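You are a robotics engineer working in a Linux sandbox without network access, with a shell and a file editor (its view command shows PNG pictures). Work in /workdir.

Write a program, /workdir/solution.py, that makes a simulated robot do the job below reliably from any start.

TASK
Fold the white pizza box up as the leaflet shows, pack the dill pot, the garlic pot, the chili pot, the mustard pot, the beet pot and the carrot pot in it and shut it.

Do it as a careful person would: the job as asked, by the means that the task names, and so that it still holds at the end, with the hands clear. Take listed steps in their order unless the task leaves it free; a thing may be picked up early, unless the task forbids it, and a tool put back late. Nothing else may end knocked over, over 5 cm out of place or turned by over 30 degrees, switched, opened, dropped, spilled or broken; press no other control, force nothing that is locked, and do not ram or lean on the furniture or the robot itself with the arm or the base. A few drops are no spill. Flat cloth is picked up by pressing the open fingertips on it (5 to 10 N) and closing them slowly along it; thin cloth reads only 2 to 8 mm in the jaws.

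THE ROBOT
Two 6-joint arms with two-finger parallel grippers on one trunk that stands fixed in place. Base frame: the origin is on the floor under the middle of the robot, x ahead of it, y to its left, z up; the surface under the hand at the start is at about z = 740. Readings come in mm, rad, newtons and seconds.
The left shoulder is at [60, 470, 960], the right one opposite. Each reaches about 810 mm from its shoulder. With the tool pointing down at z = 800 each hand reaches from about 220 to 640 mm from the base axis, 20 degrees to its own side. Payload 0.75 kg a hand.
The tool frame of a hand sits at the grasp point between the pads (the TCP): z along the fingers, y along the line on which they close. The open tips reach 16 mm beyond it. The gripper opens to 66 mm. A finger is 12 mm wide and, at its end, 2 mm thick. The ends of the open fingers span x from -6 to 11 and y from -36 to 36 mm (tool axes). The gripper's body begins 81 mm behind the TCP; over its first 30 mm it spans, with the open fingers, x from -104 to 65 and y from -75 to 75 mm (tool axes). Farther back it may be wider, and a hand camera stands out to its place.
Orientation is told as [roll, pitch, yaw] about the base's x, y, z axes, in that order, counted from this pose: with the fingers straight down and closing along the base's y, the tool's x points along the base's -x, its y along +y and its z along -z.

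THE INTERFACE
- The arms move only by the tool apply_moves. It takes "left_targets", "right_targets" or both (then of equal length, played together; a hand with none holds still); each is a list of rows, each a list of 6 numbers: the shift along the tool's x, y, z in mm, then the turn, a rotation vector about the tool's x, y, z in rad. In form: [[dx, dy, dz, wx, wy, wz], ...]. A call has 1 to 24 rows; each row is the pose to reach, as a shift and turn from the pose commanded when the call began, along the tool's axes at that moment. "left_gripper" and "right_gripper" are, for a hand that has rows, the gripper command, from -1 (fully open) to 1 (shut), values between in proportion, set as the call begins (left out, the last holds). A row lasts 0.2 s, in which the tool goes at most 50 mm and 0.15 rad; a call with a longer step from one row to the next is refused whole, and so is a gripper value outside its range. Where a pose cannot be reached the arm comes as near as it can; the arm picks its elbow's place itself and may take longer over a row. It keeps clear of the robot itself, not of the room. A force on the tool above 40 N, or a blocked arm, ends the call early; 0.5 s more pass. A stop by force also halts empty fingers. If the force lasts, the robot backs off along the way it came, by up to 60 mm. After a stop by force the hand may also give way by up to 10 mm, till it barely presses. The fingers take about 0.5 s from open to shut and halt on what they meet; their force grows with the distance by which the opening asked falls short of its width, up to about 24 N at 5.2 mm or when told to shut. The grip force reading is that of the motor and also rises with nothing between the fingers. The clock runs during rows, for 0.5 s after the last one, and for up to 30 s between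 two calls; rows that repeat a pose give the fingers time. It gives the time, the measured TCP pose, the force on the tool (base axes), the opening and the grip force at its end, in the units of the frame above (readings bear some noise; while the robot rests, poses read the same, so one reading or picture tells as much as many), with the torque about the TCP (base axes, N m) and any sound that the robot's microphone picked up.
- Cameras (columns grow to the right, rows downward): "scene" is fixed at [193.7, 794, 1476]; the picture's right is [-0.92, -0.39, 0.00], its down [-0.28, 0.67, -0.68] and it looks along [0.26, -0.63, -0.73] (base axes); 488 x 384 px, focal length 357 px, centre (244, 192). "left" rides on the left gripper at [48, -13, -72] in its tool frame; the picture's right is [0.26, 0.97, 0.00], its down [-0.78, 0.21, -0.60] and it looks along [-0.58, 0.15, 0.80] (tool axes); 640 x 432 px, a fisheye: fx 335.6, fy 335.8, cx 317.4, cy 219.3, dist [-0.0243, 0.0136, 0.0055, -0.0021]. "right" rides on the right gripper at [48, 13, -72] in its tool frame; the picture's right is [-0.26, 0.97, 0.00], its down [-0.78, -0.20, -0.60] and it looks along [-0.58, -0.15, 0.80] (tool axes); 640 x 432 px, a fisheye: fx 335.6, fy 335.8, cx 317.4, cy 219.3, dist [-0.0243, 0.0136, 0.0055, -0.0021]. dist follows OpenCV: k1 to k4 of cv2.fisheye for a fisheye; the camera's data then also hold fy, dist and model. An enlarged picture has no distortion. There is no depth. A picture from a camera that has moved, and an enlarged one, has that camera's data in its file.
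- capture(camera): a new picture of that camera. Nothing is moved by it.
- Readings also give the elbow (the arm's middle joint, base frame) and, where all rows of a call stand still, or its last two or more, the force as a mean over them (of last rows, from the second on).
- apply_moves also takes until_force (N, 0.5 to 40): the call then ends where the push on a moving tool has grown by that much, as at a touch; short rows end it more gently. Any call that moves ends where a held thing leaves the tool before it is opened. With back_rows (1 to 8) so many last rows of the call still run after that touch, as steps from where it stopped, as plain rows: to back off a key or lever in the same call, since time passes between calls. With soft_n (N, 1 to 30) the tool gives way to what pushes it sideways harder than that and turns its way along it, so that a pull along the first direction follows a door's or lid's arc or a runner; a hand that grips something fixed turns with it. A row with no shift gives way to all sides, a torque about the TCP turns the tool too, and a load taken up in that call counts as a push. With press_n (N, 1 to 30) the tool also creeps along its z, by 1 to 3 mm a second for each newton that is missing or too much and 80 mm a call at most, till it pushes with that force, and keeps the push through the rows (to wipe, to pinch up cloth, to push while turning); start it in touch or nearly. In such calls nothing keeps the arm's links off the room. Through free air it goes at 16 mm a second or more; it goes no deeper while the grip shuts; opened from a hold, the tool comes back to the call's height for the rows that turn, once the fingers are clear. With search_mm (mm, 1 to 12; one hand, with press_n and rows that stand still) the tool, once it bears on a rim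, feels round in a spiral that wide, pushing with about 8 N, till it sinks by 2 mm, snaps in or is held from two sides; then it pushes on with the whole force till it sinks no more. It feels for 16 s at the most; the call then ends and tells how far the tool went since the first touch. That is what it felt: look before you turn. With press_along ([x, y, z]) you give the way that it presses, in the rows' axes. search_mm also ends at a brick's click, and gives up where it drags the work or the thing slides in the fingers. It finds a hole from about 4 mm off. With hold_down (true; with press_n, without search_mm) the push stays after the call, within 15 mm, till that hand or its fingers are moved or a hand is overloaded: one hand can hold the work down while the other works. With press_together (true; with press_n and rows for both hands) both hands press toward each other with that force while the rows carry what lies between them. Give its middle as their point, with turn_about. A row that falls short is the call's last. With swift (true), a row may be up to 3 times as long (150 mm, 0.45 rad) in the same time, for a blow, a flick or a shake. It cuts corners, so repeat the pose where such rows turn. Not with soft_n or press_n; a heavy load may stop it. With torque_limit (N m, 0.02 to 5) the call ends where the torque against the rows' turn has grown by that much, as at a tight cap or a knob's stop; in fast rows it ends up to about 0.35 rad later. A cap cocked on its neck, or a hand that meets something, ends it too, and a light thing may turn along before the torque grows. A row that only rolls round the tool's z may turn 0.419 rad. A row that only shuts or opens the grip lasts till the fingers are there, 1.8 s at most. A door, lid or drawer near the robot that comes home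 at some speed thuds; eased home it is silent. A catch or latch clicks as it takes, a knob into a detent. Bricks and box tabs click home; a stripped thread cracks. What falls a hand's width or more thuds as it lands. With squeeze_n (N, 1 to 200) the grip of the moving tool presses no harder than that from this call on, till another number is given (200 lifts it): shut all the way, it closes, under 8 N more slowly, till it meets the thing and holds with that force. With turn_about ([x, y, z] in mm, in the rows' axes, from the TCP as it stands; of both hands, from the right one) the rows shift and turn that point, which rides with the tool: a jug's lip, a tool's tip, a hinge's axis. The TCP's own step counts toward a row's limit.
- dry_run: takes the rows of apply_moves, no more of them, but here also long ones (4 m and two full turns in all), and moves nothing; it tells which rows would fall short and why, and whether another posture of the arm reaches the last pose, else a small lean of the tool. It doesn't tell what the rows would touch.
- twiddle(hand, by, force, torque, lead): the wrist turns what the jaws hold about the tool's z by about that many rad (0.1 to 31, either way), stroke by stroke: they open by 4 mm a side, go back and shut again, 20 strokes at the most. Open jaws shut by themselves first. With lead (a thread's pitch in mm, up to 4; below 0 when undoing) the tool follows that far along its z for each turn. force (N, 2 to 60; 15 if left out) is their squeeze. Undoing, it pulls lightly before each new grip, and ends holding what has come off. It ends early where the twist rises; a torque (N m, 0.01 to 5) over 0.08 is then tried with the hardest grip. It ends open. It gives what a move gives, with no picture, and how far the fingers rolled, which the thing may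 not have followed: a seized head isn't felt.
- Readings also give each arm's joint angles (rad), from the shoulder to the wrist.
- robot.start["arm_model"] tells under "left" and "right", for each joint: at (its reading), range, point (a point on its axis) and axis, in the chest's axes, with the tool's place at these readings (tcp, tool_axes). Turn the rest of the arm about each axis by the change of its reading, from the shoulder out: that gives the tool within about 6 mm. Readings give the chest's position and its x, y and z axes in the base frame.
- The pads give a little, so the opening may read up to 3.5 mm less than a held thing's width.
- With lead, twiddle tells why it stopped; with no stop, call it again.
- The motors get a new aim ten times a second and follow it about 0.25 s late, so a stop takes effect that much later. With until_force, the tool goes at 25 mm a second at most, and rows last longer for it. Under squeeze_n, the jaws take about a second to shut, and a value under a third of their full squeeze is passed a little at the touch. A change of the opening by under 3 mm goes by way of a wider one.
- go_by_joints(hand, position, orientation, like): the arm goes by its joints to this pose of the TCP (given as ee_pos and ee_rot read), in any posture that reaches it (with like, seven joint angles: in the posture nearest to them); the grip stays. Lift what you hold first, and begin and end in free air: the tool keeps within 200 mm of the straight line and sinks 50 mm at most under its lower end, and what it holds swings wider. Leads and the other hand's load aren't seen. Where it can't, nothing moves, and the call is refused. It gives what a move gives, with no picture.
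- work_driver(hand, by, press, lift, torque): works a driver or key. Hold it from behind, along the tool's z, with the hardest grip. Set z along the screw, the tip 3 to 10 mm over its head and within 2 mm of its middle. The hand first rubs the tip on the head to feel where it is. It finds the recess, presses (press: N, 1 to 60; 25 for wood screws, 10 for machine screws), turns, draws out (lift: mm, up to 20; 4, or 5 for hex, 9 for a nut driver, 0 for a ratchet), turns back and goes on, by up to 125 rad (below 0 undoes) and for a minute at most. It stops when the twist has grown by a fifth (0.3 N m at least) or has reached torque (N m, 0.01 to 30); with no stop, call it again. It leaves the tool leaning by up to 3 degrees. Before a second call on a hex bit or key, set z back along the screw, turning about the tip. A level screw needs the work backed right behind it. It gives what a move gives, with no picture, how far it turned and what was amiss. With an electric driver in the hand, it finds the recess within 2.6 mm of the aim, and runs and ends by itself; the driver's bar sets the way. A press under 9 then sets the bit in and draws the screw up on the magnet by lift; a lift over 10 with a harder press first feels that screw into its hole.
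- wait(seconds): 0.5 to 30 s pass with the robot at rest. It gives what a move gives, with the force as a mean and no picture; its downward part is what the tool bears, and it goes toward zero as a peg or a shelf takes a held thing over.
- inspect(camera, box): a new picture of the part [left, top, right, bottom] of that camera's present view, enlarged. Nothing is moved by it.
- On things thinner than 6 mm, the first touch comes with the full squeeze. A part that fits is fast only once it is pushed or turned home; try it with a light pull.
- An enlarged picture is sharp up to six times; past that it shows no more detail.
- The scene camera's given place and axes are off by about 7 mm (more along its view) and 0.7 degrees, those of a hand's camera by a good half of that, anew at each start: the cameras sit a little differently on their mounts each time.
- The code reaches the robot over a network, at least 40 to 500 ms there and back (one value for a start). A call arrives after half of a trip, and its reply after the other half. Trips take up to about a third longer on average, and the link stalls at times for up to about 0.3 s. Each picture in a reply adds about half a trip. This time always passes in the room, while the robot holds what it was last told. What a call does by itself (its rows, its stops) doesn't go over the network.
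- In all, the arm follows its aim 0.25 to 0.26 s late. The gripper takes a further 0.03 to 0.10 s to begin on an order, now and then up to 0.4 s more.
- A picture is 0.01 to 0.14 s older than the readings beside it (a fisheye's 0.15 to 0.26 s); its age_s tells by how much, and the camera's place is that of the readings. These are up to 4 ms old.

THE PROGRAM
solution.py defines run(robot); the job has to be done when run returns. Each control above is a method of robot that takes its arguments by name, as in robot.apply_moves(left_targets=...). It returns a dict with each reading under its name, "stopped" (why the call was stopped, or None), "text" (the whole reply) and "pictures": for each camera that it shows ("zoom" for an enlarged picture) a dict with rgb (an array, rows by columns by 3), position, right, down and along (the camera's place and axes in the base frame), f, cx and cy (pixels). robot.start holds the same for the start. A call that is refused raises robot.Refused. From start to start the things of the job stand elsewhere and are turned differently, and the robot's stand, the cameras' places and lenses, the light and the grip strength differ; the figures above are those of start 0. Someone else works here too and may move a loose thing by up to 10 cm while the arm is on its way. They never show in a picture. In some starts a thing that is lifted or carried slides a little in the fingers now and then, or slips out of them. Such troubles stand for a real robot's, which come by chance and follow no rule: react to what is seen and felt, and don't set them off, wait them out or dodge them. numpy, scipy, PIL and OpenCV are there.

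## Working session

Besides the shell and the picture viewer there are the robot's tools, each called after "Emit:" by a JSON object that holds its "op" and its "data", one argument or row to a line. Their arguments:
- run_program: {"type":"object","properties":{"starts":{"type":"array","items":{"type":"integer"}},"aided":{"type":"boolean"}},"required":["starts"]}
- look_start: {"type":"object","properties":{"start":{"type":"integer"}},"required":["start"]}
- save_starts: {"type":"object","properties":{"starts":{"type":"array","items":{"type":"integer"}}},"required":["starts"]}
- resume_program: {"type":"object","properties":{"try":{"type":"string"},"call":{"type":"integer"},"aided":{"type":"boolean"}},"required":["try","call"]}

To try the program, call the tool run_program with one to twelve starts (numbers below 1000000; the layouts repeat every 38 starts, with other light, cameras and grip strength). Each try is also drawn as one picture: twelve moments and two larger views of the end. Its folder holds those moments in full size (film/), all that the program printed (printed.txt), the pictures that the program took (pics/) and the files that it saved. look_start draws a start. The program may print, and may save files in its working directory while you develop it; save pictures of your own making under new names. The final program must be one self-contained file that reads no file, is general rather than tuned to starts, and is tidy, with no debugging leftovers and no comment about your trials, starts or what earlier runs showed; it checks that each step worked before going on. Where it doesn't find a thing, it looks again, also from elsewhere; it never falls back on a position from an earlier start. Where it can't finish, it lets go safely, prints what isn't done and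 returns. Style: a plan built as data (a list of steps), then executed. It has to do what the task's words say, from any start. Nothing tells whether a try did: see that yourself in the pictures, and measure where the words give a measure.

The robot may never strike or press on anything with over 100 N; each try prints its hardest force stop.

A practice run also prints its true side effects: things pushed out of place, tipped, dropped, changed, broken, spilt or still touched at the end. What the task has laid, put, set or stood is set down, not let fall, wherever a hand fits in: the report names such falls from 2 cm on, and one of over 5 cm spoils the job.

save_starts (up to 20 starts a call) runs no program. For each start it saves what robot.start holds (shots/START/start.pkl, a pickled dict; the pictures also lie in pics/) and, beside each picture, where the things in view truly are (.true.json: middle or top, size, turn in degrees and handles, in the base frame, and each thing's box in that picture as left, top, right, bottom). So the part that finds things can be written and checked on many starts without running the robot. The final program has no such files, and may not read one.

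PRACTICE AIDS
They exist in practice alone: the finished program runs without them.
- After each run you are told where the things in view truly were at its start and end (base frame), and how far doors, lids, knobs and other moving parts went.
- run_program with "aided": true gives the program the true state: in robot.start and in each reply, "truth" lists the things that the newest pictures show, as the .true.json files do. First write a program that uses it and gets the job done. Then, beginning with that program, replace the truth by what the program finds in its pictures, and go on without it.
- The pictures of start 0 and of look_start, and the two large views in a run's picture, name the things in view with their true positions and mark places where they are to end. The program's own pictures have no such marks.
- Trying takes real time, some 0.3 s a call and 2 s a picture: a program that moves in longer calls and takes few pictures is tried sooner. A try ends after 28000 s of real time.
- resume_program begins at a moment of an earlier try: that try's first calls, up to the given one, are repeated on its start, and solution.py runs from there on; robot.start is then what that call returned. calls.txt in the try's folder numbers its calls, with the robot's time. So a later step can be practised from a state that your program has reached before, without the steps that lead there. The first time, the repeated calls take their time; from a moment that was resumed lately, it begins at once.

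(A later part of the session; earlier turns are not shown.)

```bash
    site.press(site.spot + way @ site.axes, 3, 20, mode='fresh', step=12, pull=3 * way / norm(way))
    site.spot = site.here()
    site.leave(((0, 0, 77), 3, 20))
    bot.box.centre = goal
    bot.look()


def move_box(bot, goal, yaw):
    """Pinch a standing side wall and slide the box to a pose."""
    box, arm = bot.box, bot.left
    if norm(goal - box.centre) < 17 and abs(yaw - box.yaw) < 6:
        return
    options = []
    for (name, m), along, heading, tilt in product(SIDES.items(), (0, -45, 45), (90, -90), (0, 12, -12, 24, -24)):
        if box.angle[name] > 60:
            held = vec(m * (86.5 + 24 * cos(box.angle[name])), along, 25)
            way = []
            for u in (0, .5, 1):
                turned = box.yaw + u * (yaw - box.yaw)
                R = tool(turned + heading, tilt)
                way.append((box.centre + u * (goal - box.centre) + rot_z(turned) @ held - R @ TIP, R))
            free = min(room('left', p + lift * UP, R) for p, R in way for lift in (0, 60))
            rolls = [inverse('left', *pose)[5] for pose in way] if free > 0 else [0]
            if np.ptp(rolls) < 3:
                options.append((min(free, 1) - abs(tilt) / 60 - abs(along) / 200 - abs(rolls[0]) / 30, way))
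    way = max(options, key=lambda option: option[0])[1]
    p, R = way[0]
    arm.rise(75)
    arm.swing(p + 55 * UP, R, width=44, squeeze_n=200)
    arm.to(way[0], step=15, within=1.5)
    arm.jaws(0, 4)
    if not 1 < arm.opening() < 8:
        raise Trouble('the side wall is not in the fingers')
    stop = arm.go(*[(p + UP, R) for p, R in way[1:]], step=12, turn=.06)
    if not stop:
        arm.to(way[-1], within=2, tries=1)
        box.centre, box.yaw = goal, yaw
    arm.jaws(30)
    bot.look(moved=tuple(SIDES), height=330 if box.total('back wall', 'lid') > 10 else 215)
    if norm(goal - box.centre) > 20 or abs(yaw - box.yaw) > 8:
        raise Trouble('the box did not follow the hand')


def settle_box(bot, reach=378):
    """Bring the box to its work pose, once a side wall stands."""
    if max(bot.box.angle[name] for name in SIDES) > 60:
        move_box(bot, *work_pose(bot, reach))


def raise_side(bot):
    """Stand up the side wall that is easier to reach among those still down."""
    settle_box(bot)
    todo = [name for name in SIDES if name not in bot.finished]
    name = max(todo, key=lambda n: min(flap_site(bot, n).free, 1.5) - abs(flap_site(bot, n).tilt) / 20)
    if flap_site(bot, name).free < .7 and len(todo) == 2:
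        drag_blank(bot, work_pose(bot, 378)[0])
    if stand_flap(bot, name):
        bot.finished.add(name)
    return name in bot.finished


# Each pass plants the inner finger, then sweeps the outer one round it behind the ear. Points count from the ear's
# hinge, along the unfolded ear and inward; the sweep is given as (angle of the ear, distance from its hinge).
EarPass = namedtuple('EarPass', 'below plant start sweep unwind seconds')
EAR_PASSES = [EarPass(36, (7, 48), (24, -15.8), ((0, 22), (18, 25), (38, 36), (58, 45), (75, 48)), 0, 8),
              EarPass(66, (-23, 23), (40, 5), ((55, 26), (80, 26), (105, 29), (127, 32)), -28, 8),
              EarPass(77, (-41, 27), (25, 25), ((90, 32), (112, 35), (128, 38), (139, 41)), -8, 15)]


def ear_site(bot, side, end, ear_pass):
    """The site of a pass at an ear, where its finger is planted, and the swivel and width along its sweep."""
    m, n = SIDES[f'{side} side'], 1 if end == 'back' else -1
    outer = [vec(*ear_pass.start, 0)] + [r * level(e) + 1.5 * level(e - 90) for e, r in ear_pass.sweep]
    sweep = [(m * n * bearing(d), min(66, norm(d))) for d in outer - vec(*ear_pass.plant, 0)]
    spot = vec(ear_pass.plant[0], m * n * ear_pass.plant[1], 3)
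    keys = [(spot, 2, width, swivel) for swivel, width in sweep]
    return Site(bot, (m * 86.5, n * 88.2), 90 * n, (f'{side} {end} ear', f'{side} side'), keys), spot, sweep


def fold_ear(bot, side, end):
    """Swing an ear in, past square, so that it stays in."""
    settle_box(bot)
    name = f'{side} {end} ear'
    ear_site(bot, side, end, EAR_PASSES[0])[0].look()
    for _ in range(5):
        ear_pass = next((p for p in EAR_PASSES if bot.box.angle[name] < p.below), None)
        if ear_pass is None:
            break
        site, spot, sweep = ear_site(bot, side, end, ear_pass)
        site.swivel = sweep[0][0]
        outside = spot + 7 * level(site.swivel)
        site.hover(outside, 1.5, 66)
        bot.left.go(site.pose(outside + 12 * UP, 1.5, 66), step=15)
        site.plant(spot, 1.5, 66, 25)
        site.down = 17
        for site.swivel, width in sweep[1:]:
            lean = np.degrees(1.8 / max(width, 20))
            site.press(spot, lean, turn=.08)
            site.regulate(19)
            site.press(spot, lean, width, 2, jaws=width)
        bot.wait(ear_pass.seconds)
        site.slide_jaws(5, 26, 14, 20)
        site.swivel += ear_pass.unwind * np.sign(spot[1])
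        site.press(spot, 4, 26)
        site.slide_jaws(3, 56, 9, 15)
        site.leave(((0, 0, 77), 3, 56))
        site.look()
    return bot.box.angle[name] > 73


def straighten_sides(bot):
    """Push the side walls upright again where they have sagged outward."""
    for name in SIDES:
        if bot.box.angle[name] < 83:
            site = flap_site(bot, name)
            site.hover((-22, 0), 2, 66, 75)
            site.plant((-22, 0, 3), 2, 66, 20)
            site.down = 12
            site.slide_jaws(9, 22, 12, 15)
            bot.wait(3)
            site.slide_jaws(5, 56, 9, 20)
            site.leave(((0, 0, 75), 5, 56))
            site.look()


def on_inner_wall(box, r):
    """A point on the inner wall's outer face, r from its hinge, in the front wall's site."""
    a, b, c = np.cumsum([box.angle[name] for name in FRONT])
    return 1.5 * UP + 47.9 * rising(a) + 6.8 * rising(b) + r * rising(c) + 1.5 * rising(c - 90)


def crease_inner_wall(bot):
    settle_box(bot)
    return stand_flap(bot, 'inner wall')


def raise_front(bot):
    """Fold the front wall up against the ears."""
    settle_box(bot)
    box, site = bot.box, Site(bot, (0, -91.7), -90, FRONT)
    site.look()
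    for _ in range(6):
        inset = min(14, 63 - max(on_inner_wall(box, 0)[0] + 1, on_inner_wall(box, 45)[0] - 5))
        site.hover((8 - inset, 0), -2.5, 66, 95)
        bot.left.go(site.pose((8 - inset, 0, 45), -2.5, 66), site.pose((-inset, 0, 12), -2.5, 66), step=15)
        if box.angle['front wall'] > 38:
            site.plant((-inset, 0, 3), 0, 66, 25)
            site.down = 16
            break
        if site.stroke(box.angle['front wall'], inset, 66):
            break
        bot.left.rise(95)
        site.look()
    else:
        return False
    site.press(site.spot, -2, squeeze_n=200)
    site.slide_jaws(-2, min(36, bot.left.opening()), 16)
    site.press(site.spot, 40, turn=.08)
    site.slide_jaws(40, 25.3 - .819 * site.tip()[0], 16)
    bot.wait(15)
    site.slide_jaws(40, 66, 9, 12)
    site.leave(((-45, 0, 55), 40, 66), ((-25, 0, 100), 10, 66))
    site.moved = FRONT + tuple(SIDES)
    site.look()
    return box.angle['front wall'] > 42


def hold_front(bot, left_poses, forces):
    """Press on the top of the front wall with the right fingertips, clear of the left hand in these poses."""
    box, arm = bot.box, bot.right
    others = np.concatenate([balls('left', *pose) for pose in left_poses])
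    approach, options = vec(0, -50, 90), []
    for x, turn, tilt, spin in product((-60, -45, 0, 60), range(-40, 21, 15), (40, 50, 58), range(-120, 121, 30)):
        R = tool(box.yaw + 90 + turn, tilt, spin)
        p = box.at(x, -76, 50) - R @ TIP
        free = min(room('right', p, R), room('right', p + approach, R) + .3)
        if free > 0:
            body = balls('right', p, R)
            if (body[1:, 2] - body[1:, 3]).min() > TABLE + 35:
                options.append((min(free, 1) + min(gap(others, body), 45) / 30 - abs(turn) / 200 - abs(tilt - 50) / 100,
                                p, R))
    if not options:
        raise Trouble('the right hand cannot reach the front wall')
    _, p, R = max(options, key=lambda option: option[0])
    arm.swing(p + approach, R, width=0, squeeze_n=200)
    arm.to((p + [0, -25, 40], R), (p + 14 * UP, R), step=20)
    arm.go((p + 3 * UP, R), step=3)
    for force in forces:
        arm.go((p, R), mode='hold', push=-force * UP)


def free_front(bot):
    p, R = bot.right.pose()
    bot.right.go((p + 18 * UP, R), (p + 18 * UP - 90 * R[:, 2], R))
    bot.right.park()


# The inner fingertip (x, z), the lean and the jaws' width while the inner wall is swept over and folded down.
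ROLL_OVER = [(-2, 62, 4, 47), (-12, 59, 2, 47), (-22, 57, -2, 46), (-31, 55, -8, 42)]
ROLL_RELIEF = (-31, 62, -18, 38)
ROLL_DOWN = [(-33, 50, -10, 39), (-34, 44, -5, 39), (-34, 37, 0, 38)]
ROLL_PINCH = [(-33, 30, 35), (-31, 24, 31), (-27, 20, 26), (-22, 17, 21), (-18, 16, 15), (-13, 16, 10)]
RELIEVE = True


def front_locked(box):
    return box.angle['front wall'] > 84 and box.total('wall top', 'inner wall') > 168


def roll_front(bot):
    """Roll the inner wall over the ears and press its tabs home."""
    settle_box(bot)
    straighten_sides(bot)
    box, arm = bot.box, bot.left
    site = Site(bot, (30, -91.7), -90, FRONT, (((10, 0, 80), 5, 46), ((-60, 0, 20), 0, 46), ((-31, 0, 62), -18, 38)))
    site.look()
    if front_locked(box):
        return True

    def move(x, z, lean, width):
        return arm.go(site.pose((x, 0, z), lean, width), step=4, width=width)

    start = on_inner_wall(box, 32)
    site.hover(start + [8, 0, 0], 4, 47, start[2] + 25)
    arm.to(site.pose(start + [4, 0, 2], 4, 47))
    for way in [(start[0] - 9, start[2] - 5, 4, 47)] + [w for w in ROLL_OVER if w[0] < start[0] - 12]:
        move(*way)
    for k in range(4):
        if k or RELIEVE:
            move(*ROLL_RELIEF)
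        if not any(move(*way) or arm.pressing() > 11 + 4 * k for way in ROLL_DOWN):
            break
    else:
        raise Trouble('the inner wall jams on the ears')
    squeezed = []
    for x, z, width in ROLL_PINCH:
        site.down = 8
        site.press((x, 0, z), 0, width, 2, jaws=width)
        squeezed.append(arm.grip_force())
        if site.tip()[2] > z + 16 or (width == 21 and sum(squeezed[-3:]) < 9):
            arm.go(site.pose((-45, 0, site.tip()[2] + 4), 0, 66), width=66)
            raise Trouble('the inner wall is not folded down between the fingers')
    arm.jaws(0)
    bot.wait(3)
    arm.jaws(0, 2, squeeze_n=7)
    box.centre = box.centre + site.axes[:, 0] * (site.tip()[0] + 9)
    hold_front(bot, [arm.pose()], (10, 20, 28))
    for width in (9, 11, 13):
        arm.jaws(width)
    free_front(bot)
    site.spot = site.here(site.tip()[2])
    arm.go(*[site.pose(site.spot + [-10, 0, 2], 0, 30)] * 3, width=30, squeeze_n=200)
    site.leave(((-10, 0, 80), 0, 30))
    site.moved = FRONT + tuple(SIDES)
    site.look()
    return front_locked(box)


def raise_lid_flap(bot, name):
    settle_box(bot)
    return stand_flap(bot, name)


class Lid(Site):
    """The back wall and the lid, which swing about the back wall's hinge from 0 (flat) to 180 (shut)."""

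    def __init__(self, bot):
        keys = ((220, 0, 15), 0, 3), ((165, 0, 30), -20, 66), ((108, 0, 200), 50, 3), ((-150, 0, 60), -10, 24)
        super().__init__(bot, (0, 91.6), 90, ('back wall', 'lid'), keys)

    def angle(self):
        back, lid = self.box.angle['back wall'], self.box.total('back wall', 'lid')
        x, _, z = 48.5 * rising(back) + 171 * rising(lid)
        return lid if back > 80 else np.degrees(np.arctan2(z, x))

    def look(self, height=370):
        self.bot.left.rise(height - 110)
        self.bot.look((0, 110), self.moved, bearing(-self.pose(*self.keys[0])[1][:, 0]), height)
        self.choose_posture()

    @staticmethod
    def corner(angle):
        """Where the lid meets its flap."""
        return 1.5 * UP + 48.5 * rising(min(angle, 90)) + 171 * rising(angle)

    def pinching(self, angle):
        """The pose that holds the lid by its flap."""
        lean = max(0, angle - 7)
        return self.pose(self.corner(angle) + 13 * rising(lean + 90) - [1, 0, 0], lean, 2)

    def pushing(self, angle, away=0, width=66):
        """The pose with the outer finger behind the lid, just short of the corner."""
        lean = np.interp(angle, (130, 180), (-20, -10))
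        along = max(angle, 90 + lean)
        tip = self.corner(angle) - 22 * rising(along) + (1.5 + away) * rising(along - 90)
        tip[0] += np.interp(angle, (140, 155, 168, 176), (0, 5, 5, 0))
        tip[2] = max(tip[2], 4)
        return self.pose(tip - width * rising(lean), lean, width)

    def push_to(self, end):
        """Come down behind the lid and swing it forward."""
        start = self.angle()
        p, R = self.pushing(start, 8)
        self.arm.swing(p - 70 * R[:, 2], R, width=66, squeeze_n=200)
        self.arm.to((p, R), step=15, within=2, tries=2)
        if self.arm.go(*[self.pushing(a) for a in np.arange(start, end, 5)], self.pushing(end), step=12):
            raise Trouble('the lid does not swing')


def raise_lid(bot):
    """Break the back wall's and the lid's creases, so that the lid stands open."""
    settle_box(bot, 350)
    arm, lid = bot.left, Lid(bot)
    bot.look(FLAPS['lid flap'].hinge, ('lid flap',))
    lid.look()
    hold_front(bot, [lid.pinching(58), lid.pushing(130)], (8, 13))
    if lid.angle() < 4:
        lid.hover((205, 0), 0, 30, 75)
        arm.to(lid.pinching(0), step=15)
        arm.jaws(0, 4)
        if not 1 < arm.opening() < 7:
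            raise Trouble('the lid flap is not in the fingers')
        if arm.go(*[lid.pinching(a) for a in range(4, 59, 6)], step=15):
            raise Trouble('the lid does not lift')
        bot.wait(6)
        arm.go(*[lid.pinching(a) for a in (50, 42, 34, 28)], step=15)
        arm.jaws(40)
        p, R = arm.pose()
        arm.go((p - 55 * R[:, 2], R), width=66)
        lid.look()
    lid.push_to(130)
    bot.wait(10)
    arm.go(*[lid.pushing(a) for a in range(125, 69, -5)], step=12)
    p, R = arm.pose()
    arm.go((p - 70 * R[:, 2], R), step=12)
    free_front(bot)
    lid.look()
    return lid.angle() > 30


def lid_shut(box):
    return box.angle['back wall'] > 84 and box.angle['lid'] > 84


def shut_lid(bot):
    """Swing the lid down, with its flaps inside the walls, and press it home."""
    arm, lid = bot.left, Lid(bot)
    lid.look()
    hold_front(bot, [lid.pushing(132)], (8, 12))
    lid.push_to(132)
    arm.go(*[lid.pushing(132, width=24)] * 3, width=24)
    free_front(bot)
    for angle in (140, 148, 155, 160, 164, 168, 172, 176, 180):
        arm.go(lid.pushing(angle, width=24), step=6)
    arm.go(*[lid.pushing(180, width=24)] * 2, mode='hold', push=-10 * UP, finger=lid.flip)
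    bot.wait(30)
    p, R = arm.pose()
    for z in (3, 8, 16, 30, 60, 120):
        arm.go((p + z * UP, R), step=6)
    lid.look()
    bot.wait(20)
    lid.look()
    return lid_shut(bot.box)

E
cat > 6_pots.py <<'E'

# -------------------------------------------------------------------------------------------------------------- pots

POT_RADIUS, POT_HEIGHT = 21, 25
PLACES_IN_BOX = [(x, y) for y in (37, -33) for x in (52, 0, -52)]


def in_box(box, p):
    return box.angle['front wall'] > 80 and abs(box.local(p)[:2]).max() < 75


def see_pots(bot, pic):
    seen = find_pots(pic, bot.box)
    bot.pots.update(seen)
    return seen


def survey_pots(bot):
    """Look over the table in front of the box until all six pots are found."""
    bot.left.park()
    bot.pots = {name: p for name, p in bot.pots.items() if in_box(bot.box, p)}
    bot.table_views = []
    for k, (x, y, heading) in enumerate(((430, -90, 20), (520, -20, 50), (360, -20, 80), (560, -230, 0),
                                         (330, -230, -30), (600, 100, 50))):
        if k > 1 and len(bot.pots) == len(POTS):
            break
        bot.table_views.append(bot.view(bot.right, vec(x, y, TABLE), heading, 360))
        see_pots(bot, bot.table_views[-1])
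    if len(bot.pots) < len(POTS):
        bot.right.park()
        for at, heading in product(((0, 0), (150, -100), (0, 250)), (0, -90)):
            if len(bot.pots) < len(POTS):
                bot.left.rise(250)
                see_pots(bot, bot.view(bot.left, bot.box.at(*at), heading, 380))
        bot.left.park()
    if len(bot.pots) < len(POTS):
        raise Trouble('not found: the ' + ', the '.join(name for name in POTS if name not in bot.pots))


def obstacles(bot, name):
    """What the fingers must keep clear of when they hold this pot, as circles (x, y, radius)."""
    box = bot.box
    out = [(*p[:2], POT_RADIUS) for other, p in bot.pots.items() if other != name]
    if box.angle['front wall'] > 80:
        for u, m in product(np.linspace(-88, 88, 17), (1, -1)):
            out += [(*box.at(m * 87, u)[:2], 9), (*box.at(u, m * 88)[:2], 9)]
    return np.array(out)


def best_grasp(side, at, tilt, spin, circles, headings=None):
    """The best heading for holding a pot that stands at `at`: its merit and the tool's pose."""
    if headings is None:
        ahead = bearing(at - SHOULDER[side])
        headings = ahead + (np.arange(-180, 180, 15) if tilt == 0 else np.arange(-60, 61, 15))
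    options = [(-1, None)]
    for heading in headings:
        R = tool(heading, tilt, spin)
        p = at + 10 * UP - R @ TIP
        free = min(room(side, p, R), room(side, p + 62 * UP, R) + .3)
        if free > .3:
            fingers = np.array([at - 15 * np.tan(np.radians(tilt)) * level(heading) + s * 30 * R[:, 1] for s in (1, -1)])
            clear = (norm(fingers[:, None, :2] - circles[:, :2]) - circles[:, 2]).min() - 8
            if clear > 1:
                options.append((min(free, 1) + min(clear, 16) / 8 - abs(inverse(side, p, R)[5]) / 6, (p, R)))
    return max(options, key=lambda option: option[0])


def plan_carry(bot, name, goals, arms, tilts=(0, 10, 20, 28, 36, 44), headings=None):
    """An arm, its tilt and spin, and the first of the goals to which it can take the pot; or None."""
    circles = obstacles(bot, name)
    for tilt, arm in product(tilts, arms):
        for spin in (0, 180)[:1 + (tilt > 0)]:
            if best_grasp(arm.side, bot.pots[name], tilt, spin, circles)[1]:
                for goal in goals:
                    put = best_grasp(arm.side, goal, tilt, spin, circles, headings)[1]
                    if put and norm(goal - SHOULDER[arm.side] - HAND * put[1][:, 2]) < 1e4:
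                        return arm, tilt, spin, goal, put
    return None


def carry(bot, name, arm, tilt, spin, goal, put):
    """Pick a pot up and set it down at the goal."""
    (bot.left if arm is bot.right else bot.right).park()
    for _ in range(4):
        expected = bot.pots[name]
        take = best_grasp(arm.side, expected, tilt, spin, obstacles(bot, name))[1]
        if take is None:
            raise Trouble(f'the {name} has moved out of reach')
        p, R = take
        arm.rise(80)
        arm.swing(p + 80 * UP, R, width=60, squeeze_n=200)
        if name not in see_pots(bot, arm.picture()):
            del bot.pots[name]
            raise Trouble(f'the {name} is no longer there')
        if norm(bot.pots[name] - expected) < 14:
            break
    else:
        raise Trouble(f'the {name} does not stay put')
    p = p + bot.pots[name] - expected
    arm.to((p + 32 * UP, R), step=20, within=1.5, tries=2)
    arm.to((p, R), step=12, within=1.5, tries=2)
    arm.jaws(0, 5)
    if not 35 < arm.opening() < 46:
        raise Trouble(f'the {name} is not in the fingers')
    lift = (64 if in_box(bot.box, goal) or in_box(bot.box, expected) else 36) * UP
    try:
        arm.go((p + lift, R), step=15)
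        if arm.opening() > 35:
            arm.to((put[0] + lift, put[1]), by_joints=True, within=1.5, tries=2)
        if arm.opening() < 35:
            raise Trouble(f'the {name} slipped out')
    except Trouble:
        del bot.pots[name]
        if arm.opening() > 35:
            arm.swing(p + lift, R)
            arm.go((p, R), step=8)
        raise
    arm.to((put[0] + 7 * UP, put[1]), step=12, within=1.5, tries=2)
    arm.go(put, step=3)
    arm.jaws(54)
    arm.rise(85)
    bot.pots[name] = goal


def free_spots(bot, name, distance):
    """Bare spots on the table, at least `distance(points)` clear of the box and away from the other pots."""
    spots = np.array([(x, y, bot.box.centre[2]) for x in range(345, 556, 15) for y in range(-205, 120, 15)])
    others = np.array([p for other, p in bot.pots.items() if other != name])
    spots = spots[(distance(spots) > 0) & (norm(spots[:, None] - others).min(1) > 64)]
    return spots[is_bare(bot.table_views, spots)]


def outside(points, centre, yaw, front, back, half_width):
    """The distance of points from a rectangle in the frame of a box at this pose."""
    x, y, _ = ((points - centre) @ rot_z(yaw)).T
    return np.hypot(np.maximum(abs(x) - half_width, 0), np.maximum(np.maximum(front - y, y - back), 0))


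def clear_way(bot):
    """Move the pots that stand where the blank is going to be folded."""
    box = bot.box
    goal, yaw = work_pose(bot, 378)

    def distance(points):
        return np.min([outside(points, box.centre + u * (goal - box.centre), box.yaw + u * (yaw - box.yaw),
                               -195, 353, 134) for u in np.linspace(0, 1, 6)], 0) - POT_RADIUS

    survey_pots(bot)
    for _ in range(2 * len(POTS)):
        todo = sorted((name for name, p in bot.pots.items() if distance(p[None])[0] < 24), key=lambda n: bot.pots[n][1])
        if not todo:
            break
        for name in todo:
            spots = free_spots(bot, name, lambda points: distance(points) - 32)
            plan = plan_carry(bot, name, sorted(spots, key=lambda p: norm(p - SHOULDER['left'])), (bot.right, bot.left))
            if plan:
                carry(bot, name, *plan)
                break
        else:
            break
    bot.right.park()
    return all(distance(p[None])[0] > 0 for p in bot.pots.values())


def pack_one(bot):
    """Put one more pot into the box, or else bring one to where the left hand reaches it."""
    box = bot.box
    todo = sorted((n for n, p in bot.pots.items() if not in_box(box, p)), key=lambda n: norm(bot.pots[n] - SHOULDER['left']))
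    packed = [p for p in bot.pots.values() if in_box(box, p)]
    places = [box.at(x, y, 3) for x, y in PLACES_IN_BOX + list(product(range(-58, 59, 6), range(-36, 41, 6)))]
    places = [p for p in places if all(norm(p - other) > 2 * POT_RADIUS + 4 for other in packed)]
    for name in todo:
        plan = plan_carry(bot, name, places[:12], (bot.left,), (0, 10), box.yaw + vec(0, 180))
        if plan:
            carry(bot, name, *plan)
            see_pots(bot, bot.look(height=260))
            return
    for name in todo:
        spots = free_spots(bot, name, lambda points: outside(points, box.centre, box.yaw, -94, 330, 90) - 62)
        spots = [p for p in sorted(spots, key=lambda p: norm(p - SHOULDER['right'])) if norm((p - SHOULDER['left'])[:2]) < 578]
        plan = plan_carry(bot, name, spots, (bot.right, bot.left))
        if plan:
            carry(bot, name, *plan)
            return
    raise Trouble('no pot can be brought to the box')


def pack_pots(bot):
    settle_box(bot, 300)
    survey_pots(bot)
    for _ in range(3 * len(POTS)):
        if all(in_box(bot.box, p) for p in bot.pots.values()):
            break
        pack_one(bot)
    bot.right.park()
    seen = {}
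    for heading in (0, 90, -90):
        if len(seen) < len(POTS):
            seen.update({n: p for n, p in see_pots(bot, bot.look(heading=heading, height=260)).items() if in_box(bot.box, p)})
    return len(seen) == len(POTS)

E
cat > 7_plan.py <<'E'

# ---------------------------------------------------------------------------------------------------------- the plan

def locate_blank(bot):
    """Find the blank, and calibrate the left hand on it."""
    pics = [Picture(data) for data in bot.robot.start['pictures'].values()]
    for target, heading in ((vec(430, 220, TABLE), 0), (vec(430, 120, TABLE), -60), (vec(430, 350, TABLE), 40)):
        pics.append(bot.view(bot.left, target, heading, 400))
        bot.box = find_blank(pics)
        if bot.box:
            break
    else:
        return False
    box, arm, views = bot.box, bot.left, []
    for y, turn, tilt, height in ((40, 0, 15, 230), (150, 80, 20, 170), (-30, 150, 10, 150), (60, -70, 25, 150),
                                  (-20, -140, 5, 190)):
        target = box.at(0, y)
        ahead = bearing(target - SHOULDER['left'])
        R = tool(ahead + turn, -tilt)
        sight = R @ CAMERA_AXES[:, 2]
        for back in range(0, 260, 20):
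            p = target + sight * height / sight[2] - R @ CAMERA_AT - back * level(ahead)
            p[0] = np.clip(p[0], 260, box.centre[0] + 40)
            if room('left', p, R) > .6:
                arm.swing(p, R, width=66)
                views.append(arm.picture())
                break
    arm.calibrate(views, box, True)
    return True


def measure_room(bot):
    """See how far the table is bare beyond the lid."""
    end = max(bot.box.at(0, 353)[1], 480)
    bot.free_to = free_run(bot.view(bot.left, vec(430, end + 30, TABLE), 90, 330), bot.box)
    return bot.free_to > 440


def calibrate_right(bot):
    """Calibrate the right hand on the same blank, so that both hands agree."""
    box, arm, views = bot.box, bot.right, []
    bot.left.park()
    at, axes = MOUNT['right']
    for y, turn, elevation, roll, distance in ((-60, 0, 45, 0, 280), (-90, 35, 40, -30, 260), (-40, -25, 55, 40, 260),
                                               (-100, 10, 35, -60, 250), (-80, -10, 40, 60, 240)):
        target = box.at(0, y)
        for k in range(12):
            side, rise = bearing(SHOULDER['right'] - target) + turn * (1 - k / 14), max(25, elevation - 2.5 * k)
            sight, across = -cos(rise) * level(side) - sin(rise) * UP, level(side - 90)
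            R = np.c_[across, np.cross(sight, across), sight] @ rot_z(roll) @ rot_x(-10) @ axes.T
            p = target - sight * (distance + 15 * k) - R @ at
            if room('right', p, R) > .7 and p[2] > TABLE + 90:
                arm.swing(p, R, width=66)
                views.append(arm.picture())
                break
    arm.calibrate(views, box, False)
    return True


Step = namedtuple('Step', 'text action arguments tries', defaults=((), 3))
PLAN = [
    Step('find the blank', locate_blank),
    Step('measure the room on the table', measure_room),
    Step('calibrate the right hand', calibrate_right),
    Step('move pots out of the way', clear_way, tries=5),
    Step('fold up one side wall', raise_side, tries=4),
    Step('fold up the other side wall', raise_side, tries=4),
    Step('fold in the right front ear', fold_ear, ('right', 'front')),
    Step('fold in the left front ear', fold_ear, ('left', 'front')),
    Step('fold in the right back ear', fold_ear, ('right', 'back')),
    Step('fold in the left back ear', fold_ear, ('left', 'back')),
    Step('crease the inner wall', crease_inner_wall),
    Step('fold up the front wall', raise_front),
    Step('roll the inner wall over until its tabs click', roll_front, tries=4),
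    Step('fold up the right lid wing', raise_lid_flap, ('right lid wing',)),
    Step('fold up the left lid wing', raise_lid_flap, ('left lid wing',)),
    Step('fold up the lid flap', raise_lid_flap, ('lid flap',)),
    Step('fold up the back wall and the lid', raise_lid),
    Step('pack the six pots', pack_pots, tries=8),
    Step('shut the lid', shut_lid, tries=2),
]


def let_go(bot):
    """Open the hands and draw them clear of the work."""
    for arm in (bot.right, bot.left):
        try:
            p, R = arm.pose()
            if p[2] < TABLE + 240:
                arm.go(*[(p + 3 * UP, R)] * 3, width=min(66, arm.opening() + 20), squeeze_n=200)
                arm.go((p + 3 * UP - 50 * R[:, 2], R), step=12)
                arm.rise(110)
            arm.park()
        except (Trouble, bot.robot.Refused) as trouble:
            print(f'The {arm.side} hand is not clear: {trouble}')


def attempt(bot, step):
    """Do a step; after a failure let go, look at the box afresh and try again."""
    for k in range(step.tries):
        try:
            if k and bot.free_to:
                bot.look((0, 40), HINGES, 0, 380)
            if step.action(bot, *step.arguments):
                return True
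            print(f'Not yet done: {step.text}')
        except (Trouble, bot.robot.Refused) as trouble:
            print(f'Trouble ({step.text}): {trouble}')
        let_go(bot)
    return False


def run(robot):
    bot = Bot(robot)
    for k, step in enumerate(PLAN):
        if not attempt(bot, step):
            print('Not done: ' + '; '.join(rest.text for rest in PLAN[k:]))
            return
    let_go(bot)
    print('The box is folded, packed and shut.')
E
cat >> 3_box.py <<'E'
POTS = ['dill pot','garlic pot','chili pot','mustard pot','beet pot','carrot pot']
E
cat > ../dbg.py <<'E'

# ===== dev hooks =====
import sys,os,pickle,traceback,time,copy
np.set_printoptions(precision=1,suppress=True,linewidth=200)
class D: T={}; n=0; off=None; site=None; bot=None; S=0; fresh=set(); t0=0
def LOG(*a): print(*a,file=D.log); D.log.flush()
class Proxy:
    def __init__(s,r): s.r=r; s.start=r.start; s.Refused=r.Refused; s.upd(r.start)
    def upd(s,r):
        for t in r.get('truth') or []: D.T[t['name'].replace('white pizza box','').strip() or 'box']=t
        D.clock=r.get('clock',getattr(D,'clock',0))
    def __getattr__(s,k):
        def f(**kw):
            r=getattr(s.r,k)(**kw); D.n+=1; s.upd(r)
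            if k=='capture': D.fresh={t['name'] for t in r.get('truth') or []}
            elif D.bot: D.bot.last=r; line(k,kw,r)
            return r
        return f
def tpose():
    b=D.T['box']; c=vec(*b['centre']); P=[(vec(0,0,0),c)]
    for n,q in (('left side',(-86.5,0)),('right side',(86.5,0)),('front wall',(0,-91.7)),('back wall',(0,91.6))):
        if n in D.T:
            w=vec(*D.T[n]['pivot'])
            if norm((c+rot_z(b['yaw'])@vec(*q,0)-w)[:2])<2.2: P.append((vec(*q,0),w))
    m=np.array([p[0] for p in P]); w=np.array([p[1] for p in P]); mm=m-m.mean(0); ww=w-w.mean(0); y0=np.radians(b['yaw']); k=4000
    yaw=np.degrees(np.arctan2((mm[:,0]*ww[:,1]-mm[:,1]*ww[:,0]).sum()+k*np.sin(y0),(mm[:,:2]*ww[:,:2]).sum()+k*np.cos(y0)))
    c=w.mean(0)-rot_z(yaw)@m.mean(0); c[2]=TABLE; return c,yaw
def cal(p):
    t,d=D.off or (vec(0,0,0),0); return rot_z(d)@vec(p[0],p[1],TABLE)+t
def truebox():
    c,y=tpose(); b=Box(cal(c),y+(D.off[1] if D.off else 0))
    for n in HINGES:
        if n in D.T: b.angle[n]=D.T[n]['now']
    return b
AB=lambda n:''.join(w[0] for w in n.split())
def angs(b): return ' '.join(f'{AB(n)}={a:.0f}' for n,a in b.angle.items() if abs(a)>.9)
def line(k,kw,r):
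    f=sys._getframe(2); st=[]
    while f and f.f_code.co_name!='attempt':
        if f.f_code.co_name not in('send','go','<genexpr>','move'): st.append(f.f_code.co_name)
        f=f.f_back
    a=D.bot.right if 'right_targets' in kw or kw.get('hand')=='right' else D.bot.left; rr=lambda v:' '.join('%.0f'%x for x in v)
    txt=' | '.join(l for l in r['text'].split('\n') if l and not l.startswith(('left_','right_','chest','clock','left joints','right joints','stops so'))).replace('the commanded pose is now the measured one','').replace('(the readings are from after the stop)','').replace('approached as far as the arm can','')[:130]
    s=D.site; tb=truebox() if 'box' in D.T else None; F=a.value('contact_force'); out=f"{D.n} {'<'.join(st[:3])}: "
    if s is not None and 'carry' not in st and 'view' not in st and 'move_box' not in st:
        out+=(f"A {rr(s.tip())} B {rr((a.tip(s.flip)-s.origin)@s.axes)} ph {s.lean():.0f}" if a.side=='left' else f"R {rr((a.tip()-s.origin)@s.axes)}")+f" w {a.opening():.0f}/{a.grip_force():.0f} F {rr(F@s.axes)}"
        if tb:
            names=list(s.moved)[:3]+(['left front ear','right front ear','left side','right side'] if 'roll_front' in st else ['lid flap','left lid wing','right lid wing','left side','right side'] if isinstance(s,Lid) else [])
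            out+=f" | {rr([tb.angle[n] for n in names])} | {rr(((tb.at(*s.hinge)-s.origin)@s.axes)[:2])} {(tb.yaw+s.facing-bearing(s.axes[:,0])+180)%360-180:.0f} {D.T['box']['tilt'] or ''}"
    else: out+=f"{a.side[0]} {rr(a.tip()-TABLE*UP)} w {a.opening():.0f}/{a.grip_force():.0f} F {rr(F)}"
    LOG(out,('!! '+txt) if txt else '')
_si=Site.look
def _sl(s,*a): D.site=s; return _si(s,*a)
Site.look=_sl
_hv=Site.hover
def _h(s,*a):
    if D.site is not s or getattr(D,'post',0)!=(s.flip,s.tilt): D.post=(s.flip,s.tilt); LOG('site',s.moved[:1],s.flip,s.tilt,'%.2f'%s.free)
    D.site=s; return _hv(s,*a)
Site.hover=_h
_ll=Lid.look
def _l2(s,*a): D.site=s; return _ll(s,*a)
Lid.look=_l2
_ap=Arm.picture
def _p(s):
    pic=_ap(s); pic.n=D.n; pic.side=s.side; return pic
Arm.picture=_p
def dump(kind,pics,**k):
    with open('samples.pkl','ab') as f: pickle.dump(dict(kind=kind,pics=[(getattr(p,'n',0),getattr(p,'side',''),p.p,p.R) for p in pics],**k),f)
st_=lambda b:(b.centre.copy(),b.yaw,dict(b.angle))
_cal=Arm.calibrate
def _c(s,views,box,mv):
    _cal(s,views,box,mv); LOG('cal',s.side,len(views),np.degrees(s.offsets),box.centre,'%.1f'%box.yaw)
    if mv and 'box' in D.T: c,y=tpose(); D.off=(box.centre-rot_z(box.yaw-y)@c,box.yaw-y); LOG('truth',c,y)
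Arm.calibrate=_c
_fb,_tr,_fp,_fr=find_blank,track,find_pots,free_run
def find_blank(pics):
    b=_fb(pics); t=truebox() if 'box' in D.T else None; dump('blank',pics,truth=t and st_(t)); LOG('blank',b and (b.centre,b.yaw),t and (t.centre,t.yaw))
    return t if TRUTH else b
def track(box,pics,moved):
    t=truebox() if 'box' in D.T else None; prior=st_(box); t0=time.process_time(); ok=_tr(box,pics,moved)
    dump('track',pics,prior=prior,moved=tuple(moved),truth=t and st_(t),got=st_(box),ok=ok,step=D.step)
    LOG(f'{D.n} TRACK',len(pics),ok,box.centre[:2],'%.1f'%box.yaw,angs(t if TRUTH else box),'' if not t or TRUTH else f"ERR {t.local(box.centre)[:2]} {box.yaw-t.yaw:.1f} "+' '.join(f'{AB(n)}{box.angle[n]-t.angle[n]:+.0f}' for n in HINGES if abs(box.angle[n]-t.angle[n])>3.5),'%.1fs'%(time.process_time()-t0))
    if TRUTH: box.centre,box.yaw,box.angle=st_(t); return True
    return ok
def find_pots(pic,box):
    got=_fp(pic,box); t={n:cal(D.T[n]['centre'])+UP*(3 if D.T[n]['foot_top_z'][0]>741.5 else 0) for n in POTS if n in D.fresh}
    dump('pots',[pic],truth=t,box=st_(box),got=got)
    LOG(f'{D.n} POTS',' '.join(f'{n[:4]}{p[:2].round()}'+(f'e{norm((p-t[n])[:2]):.0f}' if n in t and not TRUTH else '') for n,p in (t if TRUTH else got).items()))
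    return t if TRUTH else got
def free_run(pic,box):
    got=_fr(pic,box); dump('free',[pic],box=st_(box),got=got); LOG('free',got)
    return {31:478,13:535,1:540,25:545,35:550,34:535,14:545,11:545}.get(D.S%38,700) if TRUTH else got
_at=attempt
def attempt(bot,step):
    D.bot=bot; D.step=step.text; D.site=None; LOG('==',step.text,D.n,'t=%.0f'%D.clock,'real %.0f'%(time.time()-D.t0)); return _at(bot,step)
_run=run
def run(robot):
    D.S=int(os.getcwd().split('start')[-1]); D.log=open('log.txt','w'); D.t0=time.time(); vary(D.S); so=sys.stdout
    class Tee:
        def write(s,t): so.write(t); D.log.write('>> '+t if t.strip() else t)
        def flush(s): pass
    sys.stdout=Tee()
    try: _run(Proxy(robot))
    except Exception: traceback.print_exc(file=D.log); so.write('EXC '+traceback.format_exc()[-300:])
    if 'box' in D.T: LOG('END',D.n,'t=%.0f'%D.clock,'real %.0f'%(time.time()-D.t0),angs(truebox()))
    sys.stdout=so; D.log.flush()
E
cat > ../build.py <<'E'
import sys,glob
s=''.join(open(f).read() for f in sorted(glob.glob('/workdir/src/*.py')))
open('/workdir/lib.py','w').write(s)
if len(sys.argv)>1: s+=open('/workdir/dbg.py').read()+open('/workdir/'+sys.argv[1]).read()
open('/workdir/solution.py','w').write(s)
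E
cat > ../exp.py <<'E'
TRUTH=True
def vary(S):
    global RELIEVE
    RELIEVE=S%2==0
    if S%3==0:
        for n in ('left lid wing','right lid wing'): FLAPS[n]=FLAPS[n]._replace(bend=140,stands=76)
E
cd .. && python build.py exp.py && cat > v/chk2.py <<'E'
import sys; sys.path.insert(0,'/workdir')
from lib import *
class Bt: pass
def margins(x,y,yaw):
    b=Bt(); b.box=Box(vec(x,y,740),yaw); b.left=None; o={}
    for n in FLAPS: s=flap_site(b,n); o[n]=(s.free,s.tilt)
    for sd,e in product(('left','right'),('front','back')):
        ss=[ear_site(b,sd,e,p)[0] for p in EAR_PASSES]; o[sd+' '+e+' ear']=(min(s.free for s in ss),max(abs(s.tilt) for s in ss))
    s=Site(b,(0,-91.7),-90); o['f w']=(s.free,s.tilt)
    s=Site(b,(30,-91.7),-90,FRONT,(((10,0,80),5,46),((-60,0,20),0,46),((-31,0,62),-18,38))); o['r o l']=(s.free,s.tilt)
    s=Lid(b); o['l i d']=(min(room('left',*p) for p in [s.pinching(a) for a in (0,30,58)]+[s.pushing(a) for a in range(8,181,12)]),s.tilt)
    return ' '.join(f"{''.join(w[0] for w in n.split())} {m:.1f}"+(f"/{t}" if t else '') for n,(m,t) in o.items())
for p in ((405,225,-5),(405,165,-5),(420,150,-11),(390,150,1),(390,240,1),(420,240,-11),(396,130,-8),(388,100,-12),(388,100,-20),(375,100,-15),(400,85,-18)): print(p,margins(*p))
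E
python v/chk2.py
```

```text
(405, 225, -5) ls 2.4 rs 1.2 iw 2.1 llw 1.3 rlw 0.9/-10 lf 3.7 lfe 3.6 lbe 2.8 rfe 2.2 rbe 3.6 fw 2.9 rol 2.1 lid 3.7
(405, 165, -5) ls 2.1 rs 1.3 iw 1.4/10 llw 1.4 rlw 0.9/10 lf 3.5 lfe 2.9 lbe 3.3 rfe 0.9 rbe 3.1 fw 1.9 rol 1.5/10 lid 3.5
(420, 150, -11) ls 1.6 rs 0.6 iw 1.1/10 llw 1.9 rlw 1.8/18 lf 3.5 lfe 2.7 lbe 3.6 rfe 0.4/10 rbe 2.6 fw 1.5 rol 1.1/10 lid 2.9
(390, 150, 1) ls 1.6 rs 1.7 iw 0.9/10 llw 1.0 rlw 1.5/10 lf 2.7 lfe 2.7 lbe 2.2 rfe 0.9 rbe 3.3 fw 1.5 rol 1.0/10 lid 2.9
(390, 240, 1) ls 1.6 rs 1.5 iw 2.3 llw 1.3/10 rlw 0.9/-10 lf 3.0 lfe 3.4 lbe 2.2 rfe 2.6 rbe 3.6 fw 2.7 rol 2.5 lid 3.1
(420, 240, -11) ls 2.3 rs 1.7/10 iw 2.5 llw 1.9 rlw 1.4/-10 lf 3.8 lfe 3.5 lbe 2.9 rfe 2.3 rbe 3.4 fw 3.1 rol 2.4 lid 4.0
(396, 130, -8) ls 1.7 rs 0.8 iw 0.7/10 llw 1.6 rlw 1.1/10 lf 3.6 lfe 2.5 lbe 3.5 rfe 0.4/10 rbe 2.8 fw 1.3 rol 1.0/10 lid 2.9
(388, 100, -12) ls 1.3 rs 0.7/-10 iw 0.4/10 llw 1.8 rlw 1.1/10 lf 3.5 lfe 2.2 lbe 3.4 rfe -0.2/18 rbe 2.4 fw 0.8 rol 1.1/18 lid 2.3
(388, 100, -20) ls 1.3 rs 0.3/-10 iw 0.9/10 llw 2.2 rlw 1.6/-18 lf 3.2 lfe 2.2 lbe 3.8 rfe -0.1/18 rbe 2.2 fw 1.2 rol 1.1/10 lid 2.5
(375, 100, -15) ls 1.0/10 rs 0.6 iw 0.7/10 llw 1.8 rlw 0.9/10 lf 3.6 lfe 1.9 lbe 2.9 rfe 0.2/10 rbe 2.6 fw 1.1 rol 1.0/10 lid 2.7
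(400, 85, -18) ls 0.9 rs 0.5/-25 iw 0.8/18 llw 2.2 rlw 0.9/10 lf 3.0 lfe 2.0 lbe 3.9 rfe -0.7/25 rbe 1.7 fw 1.4/10 rol 1.1/18 lid 1.8
```

```bash
cd /workdir && sed -i 's/^for p in .*/for p in product((358,366,374),(105,),(-14,-7,0)): print(p,margins(*p))\nfor p in ((385,130,-7),(395,150,-6),(400,165,-6)): print(p,margins(*p))/' v/chk2.py && python v/chk2.py
```

```text
(358, 105, -14) ls 0.2/25 rs 1.0 iw 1.0/10 llw 1.5 rlw 1.0/10 lf 3.5 lfe 0.9 lbe 1.7 rfe 0.7/10 rbe 2.9 fw 1.5 rol 1.1/10 lid 3.1
(358, 105, -7) ls -0.6 rs 1.2 iw 0.5/10 llw 1.2 rlw 1.5/10 lf 2.9 lfe 1.5 lbe 3.2 rfe 0.8/10 rbe 3.1 fw 1.2 rol 0.9/10 lid 3.0
(358, 105, 0) ls -0.6 rs 1.5 iw 0.0/10 llw -0.3 rlw 1.9/10 lf 2.3 lfe 2.2 lbe 2.3 rfe 0.8/10 rbe 3.3 fw 0.9 rol 1.1/18 lid 2.6
(366, 105, -14) ls 0.8/25 rs 0.8 iw 0.9/10 llw 1.6 rlw 1.0/10 lf 3.7 lfe 1.4 lbe 2.2 rfe 0.5/10 rbe 2.8 fw 1.4 rol 1.0/10 lid 3.0
(366, 105, -7) ls -0.1 rs 1.0 iw 0.5/10 llw 1.3 rlw 1.4/10 lf 3.0 lfe 2.0 lbe 1.5 rfe 0.6/10 rbe 3.0 fw 1.1 rol 1.2/18 lid 2.8
(366, 105, 0) ls -0.0 rs 1.3 iw -0.2/10 llw 0.3 rlw 1.9/10 lf 2.4 lfe 2.1 lbe 2.8 rfe 0.6/10 rbe 3.1 fw 0.8 rol 1.0/18 lid 2.5
(374, 105, -14) ls 0.9/10 rs 0.7 iw 0.8/10 llw 1.7 rlw 0.9/10 lf 3.6 lfe 1.9 lbe 2.7 rfe 0.3/10 rbe 2.7 fw 1.2 rol 1.1/10 lid 2.8
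(374, 105, -7) ls 0.5 rs 0.8 iw 0.4/10 llw 1.4 rlw 1.4/10 lf 3.1 lfe 2.3 lbe 2.0 rfe 0.5/18 rbe 2.9 fw 0.9 rol 1.1/18 lid 2.7
(374, 105, 0) ls 0.5 rs 1.1 iw -0.2/10 llw 0.8 rlw 1.9/10 lf 2.5 lfe 2.0 lbe 1.2 rfe 0.4/18 rbe 3.0 fw 0.6 rol 1.2/25 lid 2.5
(385, 130, -7) ls 1.1 rs 1.1 iw 0.8/10 llw 1.4 rlw 1.1/10 lf 3.3 lfe 2.6 lbe 2.7 rfe 0.6/10 rbe 3.0 fw 1.4 rol 1.0/10 lid 3.1
(395, 150, -6) ls 1.8 rs 1.3 iw 1.2/10 llw 1.4 rlw 1.0/10 lf 3.4 lfe 2.8 lbe 3.3 rfe 0.8 rbe 3.1 fw 1.7 rol 1.3/10 lid 3.3
(400, 165, -6) ls 2.1 rs 1.4 iw 1.5/10 llw 1.4 rlw 0.9/10 lf 3.5 lfe 3.0 lbe 3.2 rfe 1.0 rbe 3.2 fw 2.0 rol 0.9 lid 3.6
```

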